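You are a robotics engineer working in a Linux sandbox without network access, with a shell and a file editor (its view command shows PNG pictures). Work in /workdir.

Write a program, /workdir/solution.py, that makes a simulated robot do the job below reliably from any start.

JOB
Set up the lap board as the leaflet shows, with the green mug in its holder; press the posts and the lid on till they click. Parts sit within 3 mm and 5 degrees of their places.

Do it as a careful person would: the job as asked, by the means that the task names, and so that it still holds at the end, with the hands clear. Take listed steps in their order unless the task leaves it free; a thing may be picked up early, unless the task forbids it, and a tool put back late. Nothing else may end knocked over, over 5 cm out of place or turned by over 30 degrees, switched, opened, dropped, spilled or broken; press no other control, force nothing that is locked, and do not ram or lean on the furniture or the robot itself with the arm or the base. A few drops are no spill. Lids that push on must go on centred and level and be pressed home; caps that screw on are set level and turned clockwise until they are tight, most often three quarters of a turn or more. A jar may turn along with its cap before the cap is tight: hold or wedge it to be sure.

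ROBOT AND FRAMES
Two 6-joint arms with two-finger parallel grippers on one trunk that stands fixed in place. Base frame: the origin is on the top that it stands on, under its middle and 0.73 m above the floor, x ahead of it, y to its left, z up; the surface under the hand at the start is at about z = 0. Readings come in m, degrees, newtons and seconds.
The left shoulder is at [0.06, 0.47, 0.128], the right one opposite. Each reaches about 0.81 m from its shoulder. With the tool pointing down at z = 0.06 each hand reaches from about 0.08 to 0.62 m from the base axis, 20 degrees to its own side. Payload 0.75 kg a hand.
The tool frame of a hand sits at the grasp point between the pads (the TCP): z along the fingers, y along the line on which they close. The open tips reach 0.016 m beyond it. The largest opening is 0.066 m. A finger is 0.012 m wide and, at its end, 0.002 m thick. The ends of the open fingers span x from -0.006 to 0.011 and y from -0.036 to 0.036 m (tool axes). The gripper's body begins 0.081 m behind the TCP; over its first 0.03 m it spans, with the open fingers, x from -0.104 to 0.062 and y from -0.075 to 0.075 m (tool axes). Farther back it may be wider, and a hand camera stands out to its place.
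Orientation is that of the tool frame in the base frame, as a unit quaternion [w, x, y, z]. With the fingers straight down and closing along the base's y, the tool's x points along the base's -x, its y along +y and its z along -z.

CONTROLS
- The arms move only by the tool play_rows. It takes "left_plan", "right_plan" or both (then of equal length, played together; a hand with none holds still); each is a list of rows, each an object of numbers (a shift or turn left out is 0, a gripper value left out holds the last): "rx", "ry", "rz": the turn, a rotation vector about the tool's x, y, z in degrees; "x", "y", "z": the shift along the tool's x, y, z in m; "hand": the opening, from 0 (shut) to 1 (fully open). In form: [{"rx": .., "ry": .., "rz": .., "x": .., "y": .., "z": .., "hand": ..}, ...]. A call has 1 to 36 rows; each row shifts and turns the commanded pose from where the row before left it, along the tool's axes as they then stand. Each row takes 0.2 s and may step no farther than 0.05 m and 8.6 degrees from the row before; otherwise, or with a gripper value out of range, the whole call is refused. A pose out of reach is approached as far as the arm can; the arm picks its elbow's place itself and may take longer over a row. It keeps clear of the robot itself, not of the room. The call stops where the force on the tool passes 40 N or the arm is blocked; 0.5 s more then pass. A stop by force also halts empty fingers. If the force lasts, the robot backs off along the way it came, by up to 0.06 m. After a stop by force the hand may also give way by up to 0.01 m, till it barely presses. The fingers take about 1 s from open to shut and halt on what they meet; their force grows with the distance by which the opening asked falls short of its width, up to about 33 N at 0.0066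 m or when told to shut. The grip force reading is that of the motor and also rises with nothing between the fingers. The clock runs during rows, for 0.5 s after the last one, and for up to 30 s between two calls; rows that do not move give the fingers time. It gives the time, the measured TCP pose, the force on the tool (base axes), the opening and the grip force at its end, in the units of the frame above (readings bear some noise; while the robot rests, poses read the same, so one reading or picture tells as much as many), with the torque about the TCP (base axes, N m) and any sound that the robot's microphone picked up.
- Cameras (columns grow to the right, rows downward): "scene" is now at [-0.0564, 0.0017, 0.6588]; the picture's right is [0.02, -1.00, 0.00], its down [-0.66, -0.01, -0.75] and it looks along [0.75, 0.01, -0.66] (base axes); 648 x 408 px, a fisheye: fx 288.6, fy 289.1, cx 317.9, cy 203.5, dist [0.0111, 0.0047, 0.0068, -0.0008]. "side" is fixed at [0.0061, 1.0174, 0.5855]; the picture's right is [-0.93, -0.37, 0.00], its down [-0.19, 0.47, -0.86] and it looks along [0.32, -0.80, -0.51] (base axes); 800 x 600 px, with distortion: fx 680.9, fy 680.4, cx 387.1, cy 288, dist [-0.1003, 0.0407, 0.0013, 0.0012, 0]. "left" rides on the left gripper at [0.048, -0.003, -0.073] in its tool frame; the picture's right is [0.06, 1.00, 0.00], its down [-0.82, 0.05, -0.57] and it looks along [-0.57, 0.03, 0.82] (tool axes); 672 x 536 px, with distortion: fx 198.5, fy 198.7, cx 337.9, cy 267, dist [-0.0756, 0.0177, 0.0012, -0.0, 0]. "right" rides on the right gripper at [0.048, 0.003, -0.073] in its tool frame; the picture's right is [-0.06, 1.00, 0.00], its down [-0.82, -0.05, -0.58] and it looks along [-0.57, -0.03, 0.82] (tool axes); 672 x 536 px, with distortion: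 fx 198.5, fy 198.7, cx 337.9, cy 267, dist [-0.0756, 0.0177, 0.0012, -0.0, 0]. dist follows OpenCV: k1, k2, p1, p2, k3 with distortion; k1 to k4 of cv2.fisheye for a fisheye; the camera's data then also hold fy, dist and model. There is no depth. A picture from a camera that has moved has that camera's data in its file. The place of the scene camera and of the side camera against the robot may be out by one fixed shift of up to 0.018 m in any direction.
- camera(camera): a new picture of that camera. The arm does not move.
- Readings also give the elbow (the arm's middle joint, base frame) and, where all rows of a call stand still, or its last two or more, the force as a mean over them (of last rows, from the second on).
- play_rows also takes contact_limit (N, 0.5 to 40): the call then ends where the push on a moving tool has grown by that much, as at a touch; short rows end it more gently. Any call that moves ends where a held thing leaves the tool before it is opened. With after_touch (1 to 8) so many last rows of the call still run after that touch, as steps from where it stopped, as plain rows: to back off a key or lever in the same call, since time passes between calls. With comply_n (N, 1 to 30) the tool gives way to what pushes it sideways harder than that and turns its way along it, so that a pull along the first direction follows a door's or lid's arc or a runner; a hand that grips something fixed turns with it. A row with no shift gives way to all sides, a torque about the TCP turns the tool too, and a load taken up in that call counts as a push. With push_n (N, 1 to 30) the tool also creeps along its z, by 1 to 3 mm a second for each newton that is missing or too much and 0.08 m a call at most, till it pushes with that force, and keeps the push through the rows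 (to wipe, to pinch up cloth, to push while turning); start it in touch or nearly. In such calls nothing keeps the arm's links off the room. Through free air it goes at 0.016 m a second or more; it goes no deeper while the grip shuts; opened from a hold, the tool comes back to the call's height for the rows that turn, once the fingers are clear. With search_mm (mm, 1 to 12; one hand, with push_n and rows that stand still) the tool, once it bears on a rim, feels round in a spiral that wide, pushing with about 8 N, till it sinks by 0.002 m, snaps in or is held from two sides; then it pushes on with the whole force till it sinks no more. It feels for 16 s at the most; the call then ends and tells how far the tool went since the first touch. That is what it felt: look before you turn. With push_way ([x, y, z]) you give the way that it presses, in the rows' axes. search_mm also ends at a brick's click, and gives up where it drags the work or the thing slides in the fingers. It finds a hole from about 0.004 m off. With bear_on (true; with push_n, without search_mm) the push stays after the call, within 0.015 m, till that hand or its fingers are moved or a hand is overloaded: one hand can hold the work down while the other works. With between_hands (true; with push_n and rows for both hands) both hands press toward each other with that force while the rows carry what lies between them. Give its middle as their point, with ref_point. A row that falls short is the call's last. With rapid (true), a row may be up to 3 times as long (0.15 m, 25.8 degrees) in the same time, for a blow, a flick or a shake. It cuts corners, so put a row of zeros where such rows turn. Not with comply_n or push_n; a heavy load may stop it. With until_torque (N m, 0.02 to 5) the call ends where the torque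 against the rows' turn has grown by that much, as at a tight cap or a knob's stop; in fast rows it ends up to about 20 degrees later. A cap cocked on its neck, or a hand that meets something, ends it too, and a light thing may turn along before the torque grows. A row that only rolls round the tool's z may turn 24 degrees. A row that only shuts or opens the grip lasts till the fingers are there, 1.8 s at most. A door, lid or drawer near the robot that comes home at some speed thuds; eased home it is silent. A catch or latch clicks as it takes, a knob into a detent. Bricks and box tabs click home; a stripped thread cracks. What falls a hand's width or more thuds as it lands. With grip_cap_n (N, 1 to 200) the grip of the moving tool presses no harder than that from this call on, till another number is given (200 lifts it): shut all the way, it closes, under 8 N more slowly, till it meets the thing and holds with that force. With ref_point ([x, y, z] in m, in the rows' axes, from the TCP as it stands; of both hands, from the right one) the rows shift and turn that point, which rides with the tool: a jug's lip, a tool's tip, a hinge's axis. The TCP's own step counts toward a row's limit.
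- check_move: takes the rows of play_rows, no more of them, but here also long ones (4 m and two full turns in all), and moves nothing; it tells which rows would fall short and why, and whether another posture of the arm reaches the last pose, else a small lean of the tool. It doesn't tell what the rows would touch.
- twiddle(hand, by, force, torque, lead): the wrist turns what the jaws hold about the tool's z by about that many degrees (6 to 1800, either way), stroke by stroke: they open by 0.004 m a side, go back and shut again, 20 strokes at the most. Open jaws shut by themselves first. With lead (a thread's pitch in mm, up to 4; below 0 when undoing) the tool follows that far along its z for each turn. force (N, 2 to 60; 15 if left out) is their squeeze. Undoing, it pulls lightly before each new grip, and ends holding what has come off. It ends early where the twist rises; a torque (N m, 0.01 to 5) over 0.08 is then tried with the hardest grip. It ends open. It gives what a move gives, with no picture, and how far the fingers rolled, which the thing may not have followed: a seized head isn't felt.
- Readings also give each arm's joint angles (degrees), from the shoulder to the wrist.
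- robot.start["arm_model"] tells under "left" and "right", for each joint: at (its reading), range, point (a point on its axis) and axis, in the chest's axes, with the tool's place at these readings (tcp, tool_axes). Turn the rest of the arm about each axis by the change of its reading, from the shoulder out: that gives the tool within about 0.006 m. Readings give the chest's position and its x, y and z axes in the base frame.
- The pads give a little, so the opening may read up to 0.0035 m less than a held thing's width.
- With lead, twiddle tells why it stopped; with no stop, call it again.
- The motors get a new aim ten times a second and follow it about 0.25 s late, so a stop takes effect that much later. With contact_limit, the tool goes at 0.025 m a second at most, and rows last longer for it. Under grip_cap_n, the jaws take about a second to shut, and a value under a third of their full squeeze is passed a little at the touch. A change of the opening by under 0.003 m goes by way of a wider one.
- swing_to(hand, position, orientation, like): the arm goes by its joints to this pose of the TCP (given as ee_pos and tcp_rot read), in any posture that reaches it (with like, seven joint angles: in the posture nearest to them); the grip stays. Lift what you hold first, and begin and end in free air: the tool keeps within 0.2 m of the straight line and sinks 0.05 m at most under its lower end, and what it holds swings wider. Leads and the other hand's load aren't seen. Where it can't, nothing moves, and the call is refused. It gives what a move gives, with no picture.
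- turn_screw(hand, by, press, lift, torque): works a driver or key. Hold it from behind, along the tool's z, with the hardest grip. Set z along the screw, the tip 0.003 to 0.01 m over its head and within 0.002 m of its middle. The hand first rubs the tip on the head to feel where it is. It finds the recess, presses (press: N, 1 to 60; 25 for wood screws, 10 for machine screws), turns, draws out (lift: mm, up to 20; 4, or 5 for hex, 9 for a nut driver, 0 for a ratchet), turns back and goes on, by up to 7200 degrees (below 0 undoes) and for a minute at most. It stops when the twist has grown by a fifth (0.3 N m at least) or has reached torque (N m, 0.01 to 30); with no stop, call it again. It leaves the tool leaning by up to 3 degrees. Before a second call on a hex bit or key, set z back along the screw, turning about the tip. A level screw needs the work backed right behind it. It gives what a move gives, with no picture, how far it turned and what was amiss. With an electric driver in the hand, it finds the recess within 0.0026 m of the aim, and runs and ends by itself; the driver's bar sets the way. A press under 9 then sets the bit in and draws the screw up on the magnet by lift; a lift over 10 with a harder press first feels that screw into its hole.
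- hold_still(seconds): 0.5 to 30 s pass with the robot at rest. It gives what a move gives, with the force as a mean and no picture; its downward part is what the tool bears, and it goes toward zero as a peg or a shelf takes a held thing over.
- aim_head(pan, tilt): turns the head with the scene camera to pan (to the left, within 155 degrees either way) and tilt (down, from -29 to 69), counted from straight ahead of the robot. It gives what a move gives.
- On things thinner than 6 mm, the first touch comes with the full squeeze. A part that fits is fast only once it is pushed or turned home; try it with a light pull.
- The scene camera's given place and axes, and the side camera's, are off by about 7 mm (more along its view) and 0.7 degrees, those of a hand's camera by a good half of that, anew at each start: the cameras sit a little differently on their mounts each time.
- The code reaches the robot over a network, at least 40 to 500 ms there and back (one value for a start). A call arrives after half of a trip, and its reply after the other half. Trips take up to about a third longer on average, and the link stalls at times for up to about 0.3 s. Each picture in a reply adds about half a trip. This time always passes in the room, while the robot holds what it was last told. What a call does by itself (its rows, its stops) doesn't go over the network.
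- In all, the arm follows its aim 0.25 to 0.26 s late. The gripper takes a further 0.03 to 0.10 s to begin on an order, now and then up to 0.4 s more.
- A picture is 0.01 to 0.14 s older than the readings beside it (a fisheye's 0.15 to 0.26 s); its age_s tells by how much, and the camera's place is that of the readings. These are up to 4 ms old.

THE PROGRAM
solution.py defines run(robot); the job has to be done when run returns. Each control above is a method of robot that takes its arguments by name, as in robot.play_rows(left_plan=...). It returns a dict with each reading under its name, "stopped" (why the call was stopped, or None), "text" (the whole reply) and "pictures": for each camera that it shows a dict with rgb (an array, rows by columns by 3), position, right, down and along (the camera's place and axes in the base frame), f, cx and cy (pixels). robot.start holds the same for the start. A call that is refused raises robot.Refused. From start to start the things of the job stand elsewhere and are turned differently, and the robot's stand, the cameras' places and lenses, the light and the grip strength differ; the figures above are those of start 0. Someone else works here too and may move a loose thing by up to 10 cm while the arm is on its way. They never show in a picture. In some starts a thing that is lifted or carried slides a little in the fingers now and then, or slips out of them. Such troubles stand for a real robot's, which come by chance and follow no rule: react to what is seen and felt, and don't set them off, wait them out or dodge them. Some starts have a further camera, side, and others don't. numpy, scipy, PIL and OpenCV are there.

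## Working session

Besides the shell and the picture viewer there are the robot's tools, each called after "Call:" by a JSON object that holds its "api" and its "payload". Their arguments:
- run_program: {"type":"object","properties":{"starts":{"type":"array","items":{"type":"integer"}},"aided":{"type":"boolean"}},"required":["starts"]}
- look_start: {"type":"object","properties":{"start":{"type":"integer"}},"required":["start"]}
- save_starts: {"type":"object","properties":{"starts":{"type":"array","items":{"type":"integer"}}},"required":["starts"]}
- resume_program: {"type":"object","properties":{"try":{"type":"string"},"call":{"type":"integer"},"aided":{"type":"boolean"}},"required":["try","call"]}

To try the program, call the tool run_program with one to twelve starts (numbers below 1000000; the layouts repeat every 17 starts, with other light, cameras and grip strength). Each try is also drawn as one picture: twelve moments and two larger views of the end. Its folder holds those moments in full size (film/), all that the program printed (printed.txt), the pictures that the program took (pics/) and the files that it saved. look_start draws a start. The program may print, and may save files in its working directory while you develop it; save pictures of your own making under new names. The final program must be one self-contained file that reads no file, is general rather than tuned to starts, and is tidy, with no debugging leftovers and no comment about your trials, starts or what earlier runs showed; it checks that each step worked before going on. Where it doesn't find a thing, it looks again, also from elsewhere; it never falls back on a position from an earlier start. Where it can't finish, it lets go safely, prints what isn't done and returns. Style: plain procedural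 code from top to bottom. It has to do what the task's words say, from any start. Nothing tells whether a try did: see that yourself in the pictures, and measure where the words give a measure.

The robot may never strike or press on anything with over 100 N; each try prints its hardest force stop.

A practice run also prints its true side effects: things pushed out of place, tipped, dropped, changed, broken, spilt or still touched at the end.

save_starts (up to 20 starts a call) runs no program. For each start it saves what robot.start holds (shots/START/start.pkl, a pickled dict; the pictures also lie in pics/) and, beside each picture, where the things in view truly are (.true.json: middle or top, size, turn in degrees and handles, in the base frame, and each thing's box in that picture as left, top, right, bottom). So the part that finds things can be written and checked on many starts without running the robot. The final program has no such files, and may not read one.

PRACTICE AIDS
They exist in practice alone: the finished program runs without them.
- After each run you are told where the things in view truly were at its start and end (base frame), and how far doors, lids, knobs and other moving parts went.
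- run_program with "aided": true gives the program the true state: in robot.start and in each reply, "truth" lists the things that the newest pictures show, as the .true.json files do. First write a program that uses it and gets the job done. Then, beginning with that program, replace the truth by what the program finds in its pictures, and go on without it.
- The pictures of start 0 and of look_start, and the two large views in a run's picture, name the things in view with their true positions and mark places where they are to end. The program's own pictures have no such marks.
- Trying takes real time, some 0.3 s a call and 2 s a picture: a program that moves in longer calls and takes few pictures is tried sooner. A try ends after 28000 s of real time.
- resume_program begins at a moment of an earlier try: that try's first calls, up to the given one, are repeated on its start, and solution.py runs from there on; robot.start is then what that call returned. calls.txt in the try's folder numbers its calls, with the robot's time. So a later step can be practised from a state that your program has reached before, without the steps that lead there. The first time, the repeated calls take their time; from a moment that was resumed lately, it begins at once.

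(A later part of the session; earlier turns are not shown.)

```bash
cd /workdir && wc -l src/* && cat src/a_base.py src/b_things.py src/c_arm.py
```

```text
  135 src/a_base.py
   54 src/b_things.py
   79 src/c_arm.py
  226 src/d_vision.py
  138 src/e_plan.py
  112 src/f_motion.py
  228 src/g_look.py
  268 src/h_work.py
 1240 total
"""Sets up the lap board: pad, posts, ring, mug, lid, straw, pill cup, bowl and spoon.

The scene camera finds the things. The hand cameras calibrate the arms on the board, and then
measure each part before it is gripped, in the fingers and in its place.
Lengths are in mm and angles in degrees, except in the robot's own calls.
"""
from types import SimpleNamespace as Record

import cv2
import numpy as np
from numpy.linalg import inv, norm
from scipy.optimize import least_squares
from scipy.spatial.transform import Rotation


class Trouble(Exception):
    """A step did not go as it should."""


# ---------------------------------------------------------------- poses

def pose(x=0, y=0, z=0, rx=0, ry=0, rz=0):
    """The 4 x 4 pose with this shift and rotation vector; arrays give arrays of poses."""
    v = np.stack(np.broadcast_arrays(x, y, z, rx, ry, rz), -1).astype(float)
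    T = np.tile(np.eye(4), v.shape[:-1] + (1, 1))
    turns = Rotation.from_rotvec(v[..., 3:].reshape(-1, 3), degrees=True)
    T[..., :3, :3] = turns.as_matrix().reshape(v.shape[:-1] + (3, 3))
    T[..., :3, 3] = v[..., :3]
    return T


def unpose(T):
    """The shift and the rotation vector of a pose."""
    return np.concatenate([T[..., :3, 3], Rotation.from_matrix(T[..., :3, :3]).as_rotvec(degrees=True)], -1)


def apply(T, points):
    return np.atleast_2d(points) @ np.swapaxes(T[..., :3, :3], -1, -2) + T[..., None, :3, 3]


def unit(v):
    return v / (norm(v, axis=-1, keepdims=True) + 1e-12)


def dot(a, b):
    return (a * b).sum(-1)


def angle(a, b):
    return np.degrees(np.arccos(np.clip(dot(a, b), -1, 1)))


def ramp(value, zero, one):
    return np.clip((value - zero) / (one - zero), 0, 1)


# ---------------------------------------------------------------- shapes

# Colours as hue, its tolerance, and the least and most saturation.
HUES = dict(wood=(36, 9, 0.2, 0.62), yellow=(46, 7, 0.56, 1), orange=(22, 9, 0.52, 1), red=(1, 10, 0.3, 1),
            blue=(220, 15, 0.35, 1), green=(115, 35, 0.11, 0.7), pink=(333, 14, 0.18, 0.7))
RGB = dict(table=(130, 130, 130), unseen=(100, 100, 100), steel=(170, 170, 170), white=(225, 225, 225),
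           black=(36, 36, 36), wood=(205, 170, 115), yellow=(205, 170, 35), orange=(200, 90, 20),
           red=(160, 28, 25), blue=(35, 75, 160), green=(120, 165, 120), pink=(190, 100, 135))
COLOUR = Record(**{name: i for i, name in enumerate(RGB)})
PALETTE = np.array(list(RGB.values()), float)


def swept(colours, profile, at=(0, 0), half=(0, 0), n=64):
    """A profile of (radius, height) swept round a point or, with half, round a rectangle."""
    r, z = np.array(profile, float).T
    if half[0]:
        a = np.radians(np.add.outer([0, 90, 180, 270], np.linspace(0, 90, n // 4))).ravel()
    else:
        a = np.arange(n) * 2 * np.pi / n
    corners = np.repeat([[1, 1], [-1, 1], [-1, -1], [1, -1]], n // 4, 0) * half
    xy = (corners[:, None] * (r > 0)[:, None] + np.c_[np.cos(a), np.sin(a)][:, None] * r[:, None]) + at
    return colours, np.dstack([xy, np.tile(z, (n, 1))])


def solid(colour, profile, **where):
    return swept(colour, [(0, profile[0][1])] + profile + [(0, profile[-1][1])], **where)


def hoop(colours, profile, **where):
    return swept(colours, profile[-1:] + profile + profile[:1], **where)


def mesh(*pieces):
    """Corners, four-sided faces, and edges (two corners and two faces each) of swept pieces."""
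    corners, faces, edges, colours, piece = [], [], [], [], []
    for k, (names, grid) in enumerate(pieces):
        n, m = grid.shape[:2]
        v = sum(map(len, corners)) + np.arange(n * m).reshape(n, m)
        f = sum(map(len, faces)) + np.arange(n * (m - 1)).reshape(n, m - 1)
        w = np.roll(v, -1, 0)
        corners.append(grid.reshape(-1, 3))
        faces.append(np.stack([v[:, :-1], w[:, :-1], w[:, 1:], v[:, 1:]], -1).reshape(-1, 4))
        edges.append(np.stack([v[:, :-1], v[:, 1:], f, np.roll(f, 1, 0)], -1).reshape(-1, 4))
        edges.append(np.stack([v[:, 1:-1], w[:, 1:-1], f[:, :-1], f[:, 1:]], -1).reshape(-1, 4))
        colours.append(np.resize([getattr(COLOUR, name) for name in names.split()], f.size))
        piece.append(np.full(f.size, k))
    return Record(corners=np.vstack(corners), faces=np.vstack(faces), edges=np.vstack(edges),
                  colours=np.concatenate(colours), piece=np.concatenate(piece))


def spread_points(shape, count, colour=None):
    """Points spread evenly over a mesh's faces of one colour; the first is the most central."""
    faces = shape.faces if colour is None else shape.faces[shape.colours == colour]
    quads = shape.corners[faces]
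    s, t = np.meshgrid(np.linspace(0, 1, 3), np.linspace(0, 1, 17))
    shares = np.stack([(1 - s) * (1 - t), s * (1 - t), s * t, (1 - s) * t], -1).reshape(-1, 4)
    points = (shares @ quads).reshape(-1, 3)
    chosen = [norm(points - (points.min(0) + points.max(0)) / 2, axis=1).argmin()]
    far = np.full(len(points), np.inf)
    while len(chosen) < count:
        far = np.minimum(far, norm(points - points[chosen[-1]], axis=1))
        chosen.append(far.argmax())
    return points[chosen]


def fingers(opening):
    """The two fingers in the tool's frame: their ends exactly, the rest generously."""
    pieces = []
    for side in (1, -1):
        for colour, cuts in (('black', [(-45, -21.1, 21.4, 4.9, 26), (16, -1.6, 8.4, 0, 1.8)]),
                             ('unseen', [(-80, -20, 22, 4, 45), (-42, -22, 22, 4.2, 46), (-22, -9, 17, 4, 42),
                                         (-12, -6, 13, 4, 14)])):
            grid = np.array([[(x0, y0, z), (x1, y0, z), (x1, y1, z), (x0, y1, z)] for z, x0, x1, y0, y1 in cuts])
            ends = np.tile(grid.mean(1, keepdims=True), (1, 4, 1))
            grid = np.concatenate([ends[:1], grid, ends[-1:]]).swapaxes(0, 1)
            pieces.append((colour, ((grid + [0, opening / 2, 0]) * [1, side, 1])[::side]))
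    return mesh(*pieces)


# ---------------------------------------------------------------- the things

TOP = 18
HOLDER, CUP_RIM, BOWL_RIM, SLOT = (98, 12), (-2, 70), (-100, 35), (-105, -72)
LUGS = [(57 * np.cos(a), 57 * np.sin(a)) for a in np.radians([90, 210, 330])]


def rim(at, inner, outer, height):
    top = TOP + height
    profile = [(outer, TOP), (outer, top - 0.6), (outer - 0.6, top), (inner + 1.75, top), (inner, top - 1.75),
               (inner, TOP)]
    return hoop('unseen unseen white white white unseen unseen', profile, at=at)


def kind(colour, pieces, bulk, period=0, lying=()):
    """A kind of thing. Its bulk is a list of rounded boxes: x, y, half length, half width, radius, foot, top.
    It looks the same when turned by period (0: by any angle), and may lie tipped by the angles in lying."""
    shape, colour = mesh(*pieces), getattr(COLOUR, colour)
    return Record(colour=colour, shape=shape, bulk=np.array(bulk, float), period=period, lying=lying,
                  marks=spread_points(shape, 48, colour), skin=spread_points(shape, 70))


KINDS = dict(
    leaflet=kind('white', [('white', apply(pose(ry=27), solid('white', [(0.5, 0), (0.5, 297)],
                                                               half=(1, 210), n=8)[1]))],
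                 [(110 + z / 4, 0, 100 - z / 4, 205, 10, 0, z + 12) for z in range(0, 270, 20)], period=360),
    board=kind('wood', [solid('wood', [(25, 3), (25, TOP)], half=(155, 85), n=32),
                        rim(BOWL_RIM, 46.5, 51, 8), rim(CUP_RIM, 17.35, 21.8, 9), rim(HOLDER, 30.3, 34.7, 5),
                        hoop('unseen unseen white unseen unseen', [(2.3, TOP), (2.3, 25.8), (0.1, 25.8), (0.1, TOP)],
                             at=SLOT, half=(52.4, 15.05), n=8)],
               [(0, 0, 155, 85, 25, 0, TOP)], period=360),
    block=kind('wood', [solid('wood', [(2, 0), (2, 45)], half=(24, 24), n=12)], [(0, 0, 24, 24, 2, 0, 45)], period=90),
    bowl=kind('red', [solid('red', [(43, 0), (56, 45)])],
              [(0, 0, 0, 0, 50, 0, 23), (0, 0, 0, 0, 56, 23, 46)], lying=[180]),
    mug=kind('green', [solid('green', [(31.5, 0), (41, 125)])],
             [(0, 0, 0, 0, 36, 0, 60), (0, 0, 0, 0, 41, 60, 125)], lying=[85.6, 180]),
    ring=kind('yellow', [hoop('yellow', [(47.3, 0), (47.3, 16), (40, 16), (38, 14), (38, 2), (40, 0)])]
              + [solid('yellow', [(11.4, 0), (11.4, 16)], at=at, n=32) for at in LUGS],
              [(0, 0, 0, 0, 48, 0, 16)] + [(*at, 0, 0, 12, 0, 16) for at in LUGS], period=120),
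    pad=kind('blue', [solid('blue', [(28.7, 0), (28.7, 11)])], [(0, 0, 0, 0, 29, 0, 11)]),
    cup=kind('orange', [solid('orange', [(15, 0), (19.8, 37.5)])], [(0, 0, 0, 0, 20, 0, 38)], lying=[82.6, 180]),
    straw=kind('pink', [solid('pink', [(3.85, 0), (3.85, 190)], n=24)], [(0, 0, 0, 0, 5, 0, 190)], lying=[90]),
    lid=kind('white', [solid('white', [(37, 0), (38, 7), (42.3, 7), (42.3, 10), (12, 10), (12, 31)])],
             [(0, 0, 0, 0, 43, 0, 10), (0, 0, 0, 0, 12, 0, 31)], lying=[180, 145]),
    spoon=kind('black', [solid('black', [(0.1, 0), (2.8, 1.2), (4, 4), (4, 20), (2.8, 22.8), (0.1, 24)],
                               half=(45.5, 8.8), n=16),
                         solid('steel', [(0.5, 11), (0.5, 13)], at=(70, 0), half=(20, 4), n=8),
                         ('steel', solid('steel', [(10, 6), (18, 13)], n=24)[1] * [1.5, 1, 1] + [112, 0, 0])],
               [(0, 0, 46, 9, 4, 0, 25), (95, 0, 27, 0, 18, 0, 16)], period=360),
    post=kind('black', [solid('black', [(9.8, 0), (9.8, 56), (8, 58)], n=32),
                        solid('steel', [(4, 58), (4, 74), (2.5, 79)], n=12)],
              [(0, 0, 0, 0, 10, 0, 58), (0, 0, 0, 0, 5, 0, 79)], lying=[90]))


# ---------------------------------------------------------------- the arms' geometry

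SIDES = dict(left=1, right=-1)
LOWEST = np.array([-170, -98, 26, -165, 12, -170])
HIGHEST = np.array([170, 66, 172, 165, 122, 170])
UPPER_ARM, FOREARM, HAND = np.hypot(60, 300), 300, 199.7
PINCH = np.array([3.4, 0, 11])

# Balls (x, y, z, radius) that cover a finger, the rest of the hand, the forearm and the upper arm.
FINGER_BALLS = np.array([(0, 1, 14, 2), (7, 1, 14, 2), (-2, 3.5, 5, 3.5), (8, 3.5, 5, 3.5), (-4, 6.5, -5, 5),
                         (8, 6.5, -5, 5), (-6, 9.5, -17, 8), (9, 9.5, -17, 8), (-7, 18, -36, 15), (7, 18, -36, 15),
                         (3, 29, -42, 18), (2, 24, -64, 23)])
HAND_BALLS = np.array([(x, y, -96, 22) for x in (-15, 15) for y in (-60, -30, 0, 30, 60)]
                      + [(53, 0, -81, 16), (-86, 0, -122, 32), (-45, 0, -132, 22), (0, 0, -135, 35),
                         (0, 0, -168, 38), (0, 0, -200, 38)])
FOREARM_BALLS = np.array([(0, 0, z, 25 if 90 < z < 170 else 45) for z in range(0, 290, 35)])
UPPER_BALLS = np.array([(0, 0, z, 48 if z < 50 or z > 250 else 30) for z in range(300, -1, -50)])

# The arms' bases and the head's pole, as rounded boxes.
FIXTURES = np.array([(60, y, 0, 0, r, 0, top) for y in (470, -470) for r, top in ((108, 12), (74, 85), (62, 170))]
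                    + [(-70, y, 50, 35, 10, 0, 70) for y in (470, -470)]
                    + [(x, 0, 0, 0, r, 0, top) for x, r, top in ((0, 52, 75), (-15, 42, 180), (-65, 60, 560))], float)
WALL = 730


def shoulder(arm):
    return np.array([60, 470 * SIDES[arm.name], 128])


def links(arm, q):
    """The poses of the upper arm, the forearm and the tool at joint angles q."""
    q = np.moveaxis(np.asarray(q, float), -1, 0)
    upper = pose(*shoulder(arm), rz=q[0]) @ pose(ry=q[1])
    fore = upper @ pose(60, 0, 300, ry=q[2])
    return upper, fore, fore @ pose(z=FOREARM, rz=q[3]) @ pose(ry=q[4]) @ pose(z=HAND, rz=q[5])


def joints(arm):
    return arm.reading + arm.offsets


def tool(arm, q=None):
    return links(arm, joints(arm) if q is None else q)[2]


def solve_joints(arm, T):
    """The joint angles for tool poses T; a pose out of reach gives a straight elbow."""
    x, y, z = np.moveaxis(T[..., :3, 3] - HAND * T[..., :3, 2] - shoulder(arm), -1, 0)
    far = np.clip(np.sqrt(x * x + y * y + z * z), 10, UPPER_ARM + FOREARM - 0.01)
    bend = np.arccos((far ** 2 - UPPER_ARM ** 2 - FOREARM ** 2) / (2 * UPPER_ARM * FOREARM))
    rise = np.arccos((far ** 2 + UPPER_ARM ** 2 - FOREARM ** 2) / (2 * far * UPPER_ARM))
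    crook = np.arctan2(60, 300)
    q = np.degrees([np.arctan2(y, x), np.arctan2(np.hypot(x, y), z) - rise - crook, bend + crook])
    M = inv(pose(rz=q[0]) @ pose(ry=q[1] + q[2])) @ T
    wrist = np.degrees([np.arctan2(M[..., 1, 2], M[..., 0, 2]), np.arccos(np.clip(M[..., 2, 2], -1, 1)),
                        np.arctan2(M[..., 2, 1], -M[..., 2, 0])])
    return np.stack([*q, *wrist], -1)


def leeway(arm, q):
    """How far the joints stay inside their ranges."""
    return np.minimum(q - arm.offsets - LOWEST, HIGHEST - q + arm.offsets).min(-1)


def jacobian(arm, q, point):
    """How a point of the tool shifts, and how the tool turns, for a degree of each joint."""
    T, moved = tool(arm, q), tool(arm, q + 0.01 * np.eye(6))
    turns = Rotation.from_matrix(moved[:, :3, :3] @ T[:3, :3].T).as_rotvec(degrees=True)
    return np.c_[apply(moved, point)[:, 0] - apply(T, point), turns].T / 0.01


def arm_balls(arm, q, opening):
    """The middles and radii of the balls that cover an arm, the fingers' first."""
    finger = FINGER_BALLS + [0, opening / 2, 0, 0]
    groups = np.vstack([finger, finger * [1, -1, 1, 1], HAND_BALLS]), FOREARM_BALLS, UPPER_BALLS
    middles = [apply(T, balls[:, :3]) for T, balls in zip(links(arm, q)[::-1], groups)]
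    return np.concatenate(middles, -2), np.vstack(groups)[:, 3]
```

```bash
cd /workdir && cat src/d_vision.py src/e_plan.py
```

```text
# ---------------------------------------------------------------- pictures

TABLE = np.stack(np.meshgrid(np.arange(-50., 710, 4), np.arange(-640., 641, 4), 0.), -1).reshape(-1, 3)


def project(view, points):
    """The pixels of points that are given in the camera's frame."""
    lens, k = view.lens, view.lens['dist']
    x, y, z = np.moveaxis(points, -1, 0)
    if lens['model'] == 'fisheye':
        r = np.hypot(x, y) + 1e-9
        t = np.arctan2(r, z)
        scale = t * np.polyval([k[3], k[2], k[1], k[0], 1], t * t) / r
        u, v = x * scale, y * scale
    else:
        x, y = x / np.maximum(z, 0.1), y / np.maximum(z, 0.1)
        r2 = np.minimum(x * x + y * y, 9)
        scale = np.polyval([k[4], k[1], k[0], 1], r2) + 2 * (k[2] * y + k[3] * x) * (r2 < 9)
        u, v = x * scale + k[3] * r2, y * scale + k[2] * r2
    return np.stack([u * lens['f'] + lens['cx'], v * lens['fy'] + lens['cy']], -1)


def in_picture(view, pixels):
    return ((pixels > 6) & (pixels < np.array(view.image.shape[1::-1]) - 7)).all(-1)


def nearest(view, pixels):
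    """Rows and columns for indexing a picture."""
    whole = np.clip(pixels + 0.5, 0, np.array(view.image.shape[1::-1]) - 1).astype(int)
    return whole[..., 1], whole[..., 0]


def paint(view, mask, points):
    """Marks the pixels that the hull of some points in the room covers."""
    points = apply(inv(view.T), points)
    pixels = project(view, points[unit(points)[:, 2] > 0.25])
    if len(pixels) > 2:
        cv2.fillConvexPoly(mask, cv2.convexHull(np.round(pixels).astype(np.int32)), 1)


def make_view(picture, T, balls, fingers_seen):
    """Balances a picture, rates each pixel for each colour and masks the robot."""
    image = picture['rgb'].astype(np.float32)
    greys = image[::4, ::4].reshape(-1, 3)
    greys = np.vstack([greys[(greys.min(1) > 60) & (greys.max(1) < 245)], PALETTE[:1]])
    cast = unit(PALETTE[0])
    for tolerance in (0.14, 0.07, 0.04):
        off = norm(unit(greys) - cast, axis=1)
        chosen = greys[off <= max(tolerance, off.min())]
        cast = unit(np.median(unit(chosen), 0))
    image *= unit(PALETTE[0]) / cast * 130 / np.clip(np.percentile(chosen.mean(1), 35), 95, 170)
    hue, saturation, value = cv2.split(cv2.cvtColor(image, cv2.COLOR_RGB2HSV))
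    like = np.ones((len(RGB),) + hue.shape, np.float32)
    like[COLOUR.black] = ramp(value, 85, 50)
    like[COLOUR.white] = ramp(value, 90, 200) * ramp(saturation, 0.33, 0.15)
    for name, (middle, tolerance, least, most) in HUES.items():
        like[getattr(COLOUR, name)] = (ramp(abs((hue - middle + 180) % 360 - 180), 1.6 * tolerance, tolerance)
                                       * ramp(saturation, least - 0.06, least + 0.06)
                                       * ramp(saturation, most + 0.08, most) * ramp(value, 25, 45))
    view = Record(lens=picture, T=T, image=image, like=like, fingers=fingers_seen,
                  robot=np.zeros(hue.shape, np.uint8))
    globe = unit(np.array(list(np.ndindex(3, 3, 3))) - 1.)
    for middle, radius in zip(*balls):
        paint(view, view.robot, middle + globe * (radius + 12))
    for x, y, a, b, radius, foot, top in FIXTURES[:-1]:
        paint(view, view.robot, swept('', [(radius, foot), (radius, top)], (x, y), (a, b), 16)[1].reshape(-1, 3))
    return view


def facing(shape, T):
    """A mesh in the camera's frame: corners, faces, their normals, and planes (below 0: facing the camera)."""
    corners = apply(T, shape.corners)
    quads = corners[shape.faces]
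    normals = np.cross(quads[:, 2] - quads[:, 0], quads[:, 3] - quads[:, 1])
    return corners, quads, normals, dot(normals, quads.mean(1))


def cast_rays(rays, bodies):
    """How far each ray goes, the colour that it meets, and on which of the bodies."""
    depth, colour, owner = np.full(len(rays), 9000.), np.zeros(len(rays), int), np.full(len(rays), -1)
    for body, (shape, T) in enumerate(bodies):
        ways = unit(apply(T, shape.corners))
        middle = unit(ways.mean(0))
        cone = (ways @ middle).min()
        near = np.flatnonzero(rays @ middle >= (cone if cone > 0.1 else -1))
        if not len(near):
            continue
        _, quads, normals, planes = facing(shape, T)
        front = np.flatnonzero(planes < -1e-6)
        sides = np.cross(quads[front], np.roll(quads[front], -1, 1))
        i, j = np.nonzero((rays[near] @ sides[:, 1].T <= 0) & (rays[near] @ sides[:, 3].T <= 0))
        inside = (dot(rays[near[i], None], sides[j, ::2]) <= 1e-9).all(1)
        i, j = near[i[inside]], front[j[inside]]
        far = planes[j] / np.minimum(dot(rays[i], normals[j]), -1e-9)
        np.minimum.at(depth, i, far)
        first = far <= depth[i]
        colour[i[first]], owner[i[first]] = shape.colours[j[first]], body
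    return depth, colour, owner


def outline(view, bodies):
    """Points on the first body's visible outline: where on the body, which way is out, and the colours in and out."""
    shape, T = bodies[0]
    focal = view.lens['f']
    corners, quads, _, planes = facing(shape, T)
    shown = ((planes < -1e-6) & (shape.colours != COLOUR.unseen))[shape.edges[:, 2:]]
    edges = np.vstack([shape.edges[shown[:, 0] & ~shown[:, 1]][:, :3],
                       shape.edges[shown[:, 1] & ~shown[:, 0]][:, [0, 1, 3]]])
    lengths = norm(unit(corners[edges[:, 0]]) - unit(corners[edges[:, 1]]), axis=1) * focal
    ends = np.cumsum(lengths)
    marks = np.arange(0.5, lengths.sum(), np.clip(lengths.sum() / 200, 1.5, 4))
    which = np.searchsorted(ends, marks)
    a, b = corners[edges[which, 0]], corners[edges[which, 1]]
    share = (ends[which] - marks) / lengths[which]
    weight_a, weight_b = share * norm(b, axis=1), (1 - share) * norm(a, axis=1)
    points = (a * weight_a[:, None] + b * weight_b[:, None]) / (weight_a + weight_b)[:, None]
    out = unit(np.cross(a, b))
    out *= -np.sign(dot(out, quads[edges[which, 2]].mean(1)))[:, None]
    pixels = project(view, points)
    rays = np.vstack([unit(points) + out * step / focal for step in (-0.7, 1.2, 3)])
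    depth, colour, owner = (found.reshape(3, -1) for found in cast_rays(rays, bodies))
    own = shape.colours[edges[which, 2]]
    ways = unit(project(view, points + 0.1 * unit(b - a)) - pixels)[:, ::-1] * [1, -1]
    ways *= np.sign(dot(ways, project(view, points + 0.1 * out) - pixels))[:, None]
    seen = (in_picture(view, pixels) & (points[:, 2] > 10) & (view.robot[nearest(view, pixels)] == 0)
            & (owner[0] == 0) & (colour[0] == own) & (colour[1] != own) & (colour[2] == colour[1])
            & (depth[1:] > norm(points, axis=1) - 4).all(0))
    return apply(inv(T), points)[seen], ways[seen], own[seen], colour[1, seen]


def find_edges(view, pixels, ways, inner, outer, reach):
    """How far out from each pixel the picture has an edge between the two colours, and how much that counts."""
    steps = np.arange(-reach - 3, reach + 3.1, 0.5)
    lines = pixels[:, None] + steps[:, None] * ways[:, None]
    aside = ways[:, None, ::-1] * [1, -1]
    colours = sum(cv2.remap(view.image, (lines + k * aside).astype(np.float32), None, cv2.INTER_LINEAR,
                            borderMode=cv2.BORDER_REPLICATE) for k in (-1, 0, 1)) / 3
    by_light = (inner <= COLOUR.black) | (outer == COLOUR.black)
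    contrast = unit(np.where(by_light[:, None], PALETTE[inner] - PALETTE[outer],
                             unit(PALETTE[inner]) - unit(PALETTE[outer])))
    level = dot(colours, contrast[:, None])
    fall = np.where(by_light[:, None], (level[:, 4:-6] - level[:, 6:-4]) / 2, level[:, 3:-7] - level[:, 7:-3])
    fall = np.where((inner == COLOUR.steel)[:, None], abs(fall) * 0.7, fall)
    like = view.like[(inner[:, None],) + nearest(view, lines)]
    fitting = ramp(np.maximum(like[:, :-10], like[:, 3:-7]), 0, 0.4) * (1 - 0.7 * like[:, 10:] * ~by_light[:, None])
    score = (fall * fitting)[:, 1:-1] * (fall[:, 1:-1] >= fall[:, :-2]) * (fall[:, 1:-1] > fall[:, 2:])
    steps, each = steps[6:-6], np.arange(len(pixels))
    best = np.argmax(np.sqrt(np.maximum(score, 0)) * np.exp(-0.5 * (steps / reach) ** 2), 1)
    near = colours[each[:, None], best[:, None] + np.arange(1, 12)]
    change = dot(near[:, :-2] - near[:, 2:], unit(near[:, 2] - near[:, 8])[:, None])
    peak = change.max(1)
    change = np.maximum(change - 0.45 * peak[:, None], 0)
    shift = steps[best] + change @ np.arange(-2, 2.1, 0.5) / (change.sum(1) + 1e-9)
    return shift, (score[each, best] > 3.2) * np.clip(peak / 45, 0.3, 1) * np.where(inner == COLOUR.steel, 0.1, 1)


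def fit_outline(view, shape, T, others, about, spread, reach):
    """Moves a mesh from pose T until its outline lies on the picture's edges. spread tells how far it may
    shift and turn in the frame about, and reach how many pixels off the edges may lie at first.
    The fit tells the count of outline points in sight, and the share of them that lie on edges."""
    to_camera = inv(view.T)
    others = [(other, to_camera @ at) for other, at in others]
    before, after = to_camera @ about, inv(about) @ T
    prior = np.diag(1 / np.r_[spread, 0.2] ** 2)
    x = np.zeros(7)
    for reach in [r for r in (60, 45, 32, 24, 18, 13, 10, 7, 5, 4, 3, 2, 2) if r <= reach]:
        points, ways, inner, outer = outline(view, [(shape, before @ pose(*x[:6]) @ after)] + others)
        if len(points) < 12:
            return Record(T=T, share=0, count=0, score=0)
        nudged = x[:6] + 0.01 * np.vstack([np.zeros(6), np.eye(6)])
        pixels = project(view, apply(before @ pose(*nudged.T) @ after, points))
        shift, weight = find_edges(view, pixels[0], ways, inner, outer, reach)
        slopes = np.c_[dot(pixels[1:] - pixels[0], ways).T / 0.01, np.ones(len(points))]
        miss = shift - x[6]
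        for _ in range(6):
            trust = weight / (1 + (miss / (reach / 4)) ** 2) / (0.4 + reach / 5) ** 2
            firmness = slopes.T @ (slopes * trust[:, None]) + prior
            step = np.linalg.solve(firmness, slopes.T @ (trust * (shift - x[6])) - prior @ x)
            miss = shift - x[6] - slopes @ step
        x += step
    worth = np.where(inner == COLOUR.steel, 0.15, 1)
    met, count = worth @ ((weight > 0) & (abs(miss) < 1.2)), worth.sum()
    view.shown = pixels[0], weight, miss  #dbg
    return Record(T=about @ pose(*x[:6]) @ after, share=met / count, count=count, score=met / (count + 8),
                  firmness=firmness)


def stances(kind, fallen):
    """The ways in which a thing can rest on a level surface at the origin."""
    if fallen:
        tips = [(tip, yaw) for tip in kind.lying for yaw in range(0, 360 if tip < 180 else 1, 10)]
    else:
        tips = [(0, yaw) for yaw in range(0, kind.period or 1, 10)]
    turned = [pose(rz=yaw) @ pose(ry=tip) for tip, yaw in tips]
    return [pose(z=-apply(T, kind.shape.corners)[:, 2].min() * fallen) @ T for T in turned]


def sightings(view, kind, poses, spots, taken):
    """Puts each of the poses on each of the spots, and gives those, best first, that have most of the
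    thing's colour inside its outline and least around it. Pixels that are taken count for neither."""
    like = view.like[kind.colour] * (taken == 0)
    compass = unit(np.array([(np.cos(a), np.sin(a)) for a in np.radians(range(0, 360, 30))]))
    scores, found = [], []
    for T in poses:
        marks = apply(T, kind.marks)
        pixels = project(view, apply(inv(view.T), spots + [0, 0, marks[0, 2]]))
        chosen = spots[in_picture(view, pixels) & (like[nearest(view, pixels)] > 0.45)]
        chosen = chosen[np.random.default_rng(0).permutation(len(chosen))[:30000 // len(poses)]] - marks[0] * [1, 1, 0]
        pixels = project(view, apply(inv(view.T), chosen[:, None] + marks))
        hull = np.take_along_axis(pixels, (pixels @ compass.T).argmax(1)[..., None], 1)
        hull += 3.5 * compass + 0.08 * (hull - hull.mean(1, keepdims=True))
        around = np.hstack([hull + share * (np.roll(hull, 1, 1) - hull) for share in (0, 0.33, 0.67)])
        lengths = np.tile(norm(np.roll(hull, 1, 1) - hull, axis=-1), 3)
        pixels += 1.2 * unit(pixels.mean(1, keepdims=True) - pixels)
        scores.append(like[nearest(view, pixels)].mean(1) - dot(like[nearest(view, around)], lengths) / lengths.sum(1))
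        found.append(np.tile(T, (len(chosen), 1, 1)))
        found[-1][:, :3, 3] += chosen
    scores, found = np.concatenate(scores), np.concatenate(found)
    places = apply(found, kind.marks[:4])
    best = []
    while len(best) < 8 and len(scores) and scores.max() > 0.12:
        best.append(found[scores.argmax()])
        scores[norm(places - places[scores.argmax()], axis=-1).max(1) < 0.25 * norm(np.ptp(kind.marks, axis=0))] = 0
    return best


# ---------------------------------------------------------------- planning

def grips(height, tilts, radius=0, lean=0, bearings=(0,), along=0):
    """Tool poses in a part's frame that pinch it across its middle or, with a radius, across its wall."""
    return np.array([pose(rz=bearing) @ pose(along, radius, height, rx=-lean) @ pose(rz=flip) @ pose(ry=180 - tilt)
                     @ pose(*-PINCH) for bearing in bearings for flip in (0, 180)[:2 if radius or along else 1]
                     for tilt in range(-tilts, tilts + 1, 5)])


def part(grips, width, opening, depth, base='board', seat=TOP, push=3, squeeze=200, play=(3, 1.5, 3, 1, 6, 1)):
    """How a part is handled: its grips and their width, the opening to come with, how deep it goes in, what
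    it is set on and how high, how hard it is pushed home and gripped (N), and its play in the fingers."""
    release = max(width + 12, 21)
    return Record(**locals())


PARTS = dict(
    pad=part(grips(10, 30), 58, 66, 5),
    post=part(grips(38, 60), 20, 44, 12, push=22),
    ring=part(grips(8, 35, 42.6, bearings=(35, 60, 85)), 9, 30, 22, seat=76, play=(2, 2, 2, 4, 4, 4)),
    mug=part(grips(110, 45, 39, 4), 3, 24, 64, seat=29, play=(2, 2, 2, 4, 4, 6)),
    lid=part(grips(19, 40), 24, 46, 8, 'mug', 118, push=30),
    straw=part(grips(172, 80), 8, 34, 145, 'lid', -114, push=1),
    cup=part(grips(26, 55), 39, 60, 9),
    bowl=part(grips(31, 35, 51, 15), 3, 24, 8, play=(2, 2, 2, 4, 4, 6)),
    spoon=part(np.vstack([grips(16, 45, along=x) for x in (15, 30)]), 26, 46, 8))

PARKED = np.array([0, -30, 90, 0, 108, 0.])


def box_gaps(points, boxes):
    """How far points lie outside the nearest of some rounded boxes."""
    gaps = np.inf
    for x, y, a, b, radius, foot, top in boxes:
        aside = np.hypot(np.maximum(abs(points[..., 0] - x) - a, 0), np.maximum(abs(points[..., 1] - y) - b, 0)) - radius
        over = np.maximum(points[..., 2] - top, foot - points[..., 2])
        gaps = np.minimum(gaps, np.hypot(np.maximum(aside, 0), np.maximum(over, 0))
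                          + np.minimum(np.maximum(aside, over), 0))
    return gaps


def room(w, middles, radii, but, ease):
    """The least gap between some balls and everything but one thing. Gaps under fingertips count ease times."""
    ease = np.where(radii < 4, ease, 1)
    gaps = np.minimum(box_gaps(middles, FIXTURES), WALL - middles[..., 0]) - radii
    gaps = np.minimum(gaps, (middles[..., 2] - radii) * ease)
    for thing in w.things:
        if thing is not but:
            gap = box_gaps(apply(inv(thing.T), middles), thing.kind.bulk) - radii
            gaps = np.minimum(gaps, gap * ease if thing.name == 'board' else gap)
    return gaps.min(-1)


def clearance(w, arm, q, opening, but=None, load=None, ease=1):
    """The least gap around the arm at joint angles q, with the points of its load in the tool's frame."""
    middles, radii = arm_balls(arm, q, opening)
    middles, radii = middles[..., :-3, :], radii[:-3]
    if load is not None:
        middles = np.concatenate([middles, apply(tool(arm, q), load)], -2)
        radii = np.r_[radii, np.full(len(load), 4)]
    return room(w, middles, radii, but, ease)


def effort(w, arm, poses, rise, opening, but, slack=0):
    """How awkward it is to come down by rise on each of some tool poses; infinite where it can't be done."""
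    q = np.stack([solve_joints(arm, pose(z=z) @ poses) for z in np.linspace(0, rise, 3)], -2)
    spare = leeway(arm, q).min(-1) + slack
    able = (spare > 0) & (np.ptp(q, axis=-2).max(-1) < 70) & (abs(q[..., 0, 0]) < 125)
    able &= norm(apply(poses, [0, 0, -HAND])[..., 0, :2] - shoulder(arm)[:2], axis=-1) > 105
    cost = np.full(able.shape, np.inf)
    if able.any():
        gap = clearance(w, arm, q[able], opening, but, ease=5).min(-1) + slack
        cost[able] = np.where(gap > 2, (18 / np.maximum(gap, 2)) ** 2 + 6 / (spare[able] + 1.5)
                              + (q[able][:, 0, 3] / 70) ** 2 + (q[able][:, 0, 5] / 200) ** 2
                              + (angle(poses[able][:, :3, 2], [0, 0, -1]) / 25) ** 2, np.inf)
    return cost


def symmetries(thing):
    return pose(rz=np.arange(0, 360, thing.kind.period or 10))


def pick_rise(thing):
    return 70 if thing.name in ('post', 'straw') else 50


def plan_move(w, arm, thing, start, goal):
    """The cost of moving a part with this arm, and the tool's pose on the part for it."""
    part = PARTS[thing.name]
    held = symmetries(thing)[:, None] @ part.grips
    placing = effort(w, arm, goal @ held, part.depth + 20, part.release, thing).min(0)
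    held, placing = held[:, placing < np.inf], placing[placing < np.inf]
    if not len(placing):
        return np.inf, None
    cost = effort(w, arm, start @ held, pick_rise(thing), part.opening, thing) + placing
    cost += (abs(start @ held)[..., 2, 1] - abs(held[..., 2, 1]) > 0.15) * 50 + (held[..., 2, 0] > 0.05)
    return cost.min(), held[np.unravel_index(cost.argmin(), cost.shape)]


def raised(arm, q, rise):
    """Joint angles with the tool that much higher, drawn in and tipped as far as the arm needs."""
    T = pose(z=rise) @ tool(arm, q)
    wrist = apply(T, [0, 0, -HAND])[0] - shoulder(arm)
    most = np.sqrt(max(595 ** 2 - wrist[2] ** 2, 200 ** 2))
    T[:2, 3] -= unit(wrist[:2]) * (norm(wrist[:2]) - np.clip(norm(wrist[:2]), 140, most))
    return np.clip(solve_joints(arm, T), LOWEST + arm.offsets, HIGHEST + arm.offsets)


def between(arm, a, b, step):
    """Joint angles from a (left out) to b, by which the tool moves step mm, or a fifth as many degrees, at most."""
    way = tool(arm, np.linspace(a, b, 9))
    changes = unpose(inv(way[:-1]) @ way[1:]).reshape(8, 2, 3)
    length = max((norm(changes, axis=-1) * [8, 44]).max(), abs(b - a).max() * 5)
    return np.linspace(a, b, int(length / step) + 2)[1:]


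def plan_path(w, arm, goal):
    """The corners of a clear way to the joint angles goal."""
    start = joints(arm)
    load = apply(arm.hold, arm.held.kind.skin) if arm.held else None
    ends = []
    for q in (start, goal):
        ends += [q] + [raised(arm, q, rise) for rise in (35, 70, 120, 190)] + [np.r_[q[0], PARKED[1:5], q[5]]]
    ends = np.array(ends)
    allowed = min(8, clearance(w, arm, ends[[0, 6]], arm.opening, arm.held, load).min() - 2)
    costs = np.zeros((12, 12))
    for i, j in zip(*np.triu_indices(12, 1)):
        if i < 6 <= j or i in (0, 6):
            way = between(arm, ends[i], ends[j], 25)
            gaps = clearance(w, arm, way, arm.opening, arm.held, load)
            costs[i, j] = 6 + len(way) + (np.maximum(35 - gaps, 0) ** 2).sum() / 30 if gaps.min() > allowed else np.inf
    total = costs[0, :6, None] + costs[:6, 6:] + costs[6, 6:]
    if total.min() == np.inf:
        raise Trouble('there is no clear way for the %s arm' % arm.name)
    i, j = np.unravel_index(total.argmin(), total.shape)
    return [ends[k] for k in dict.fromkeys([i, 6 + j, 6]) if k]
```

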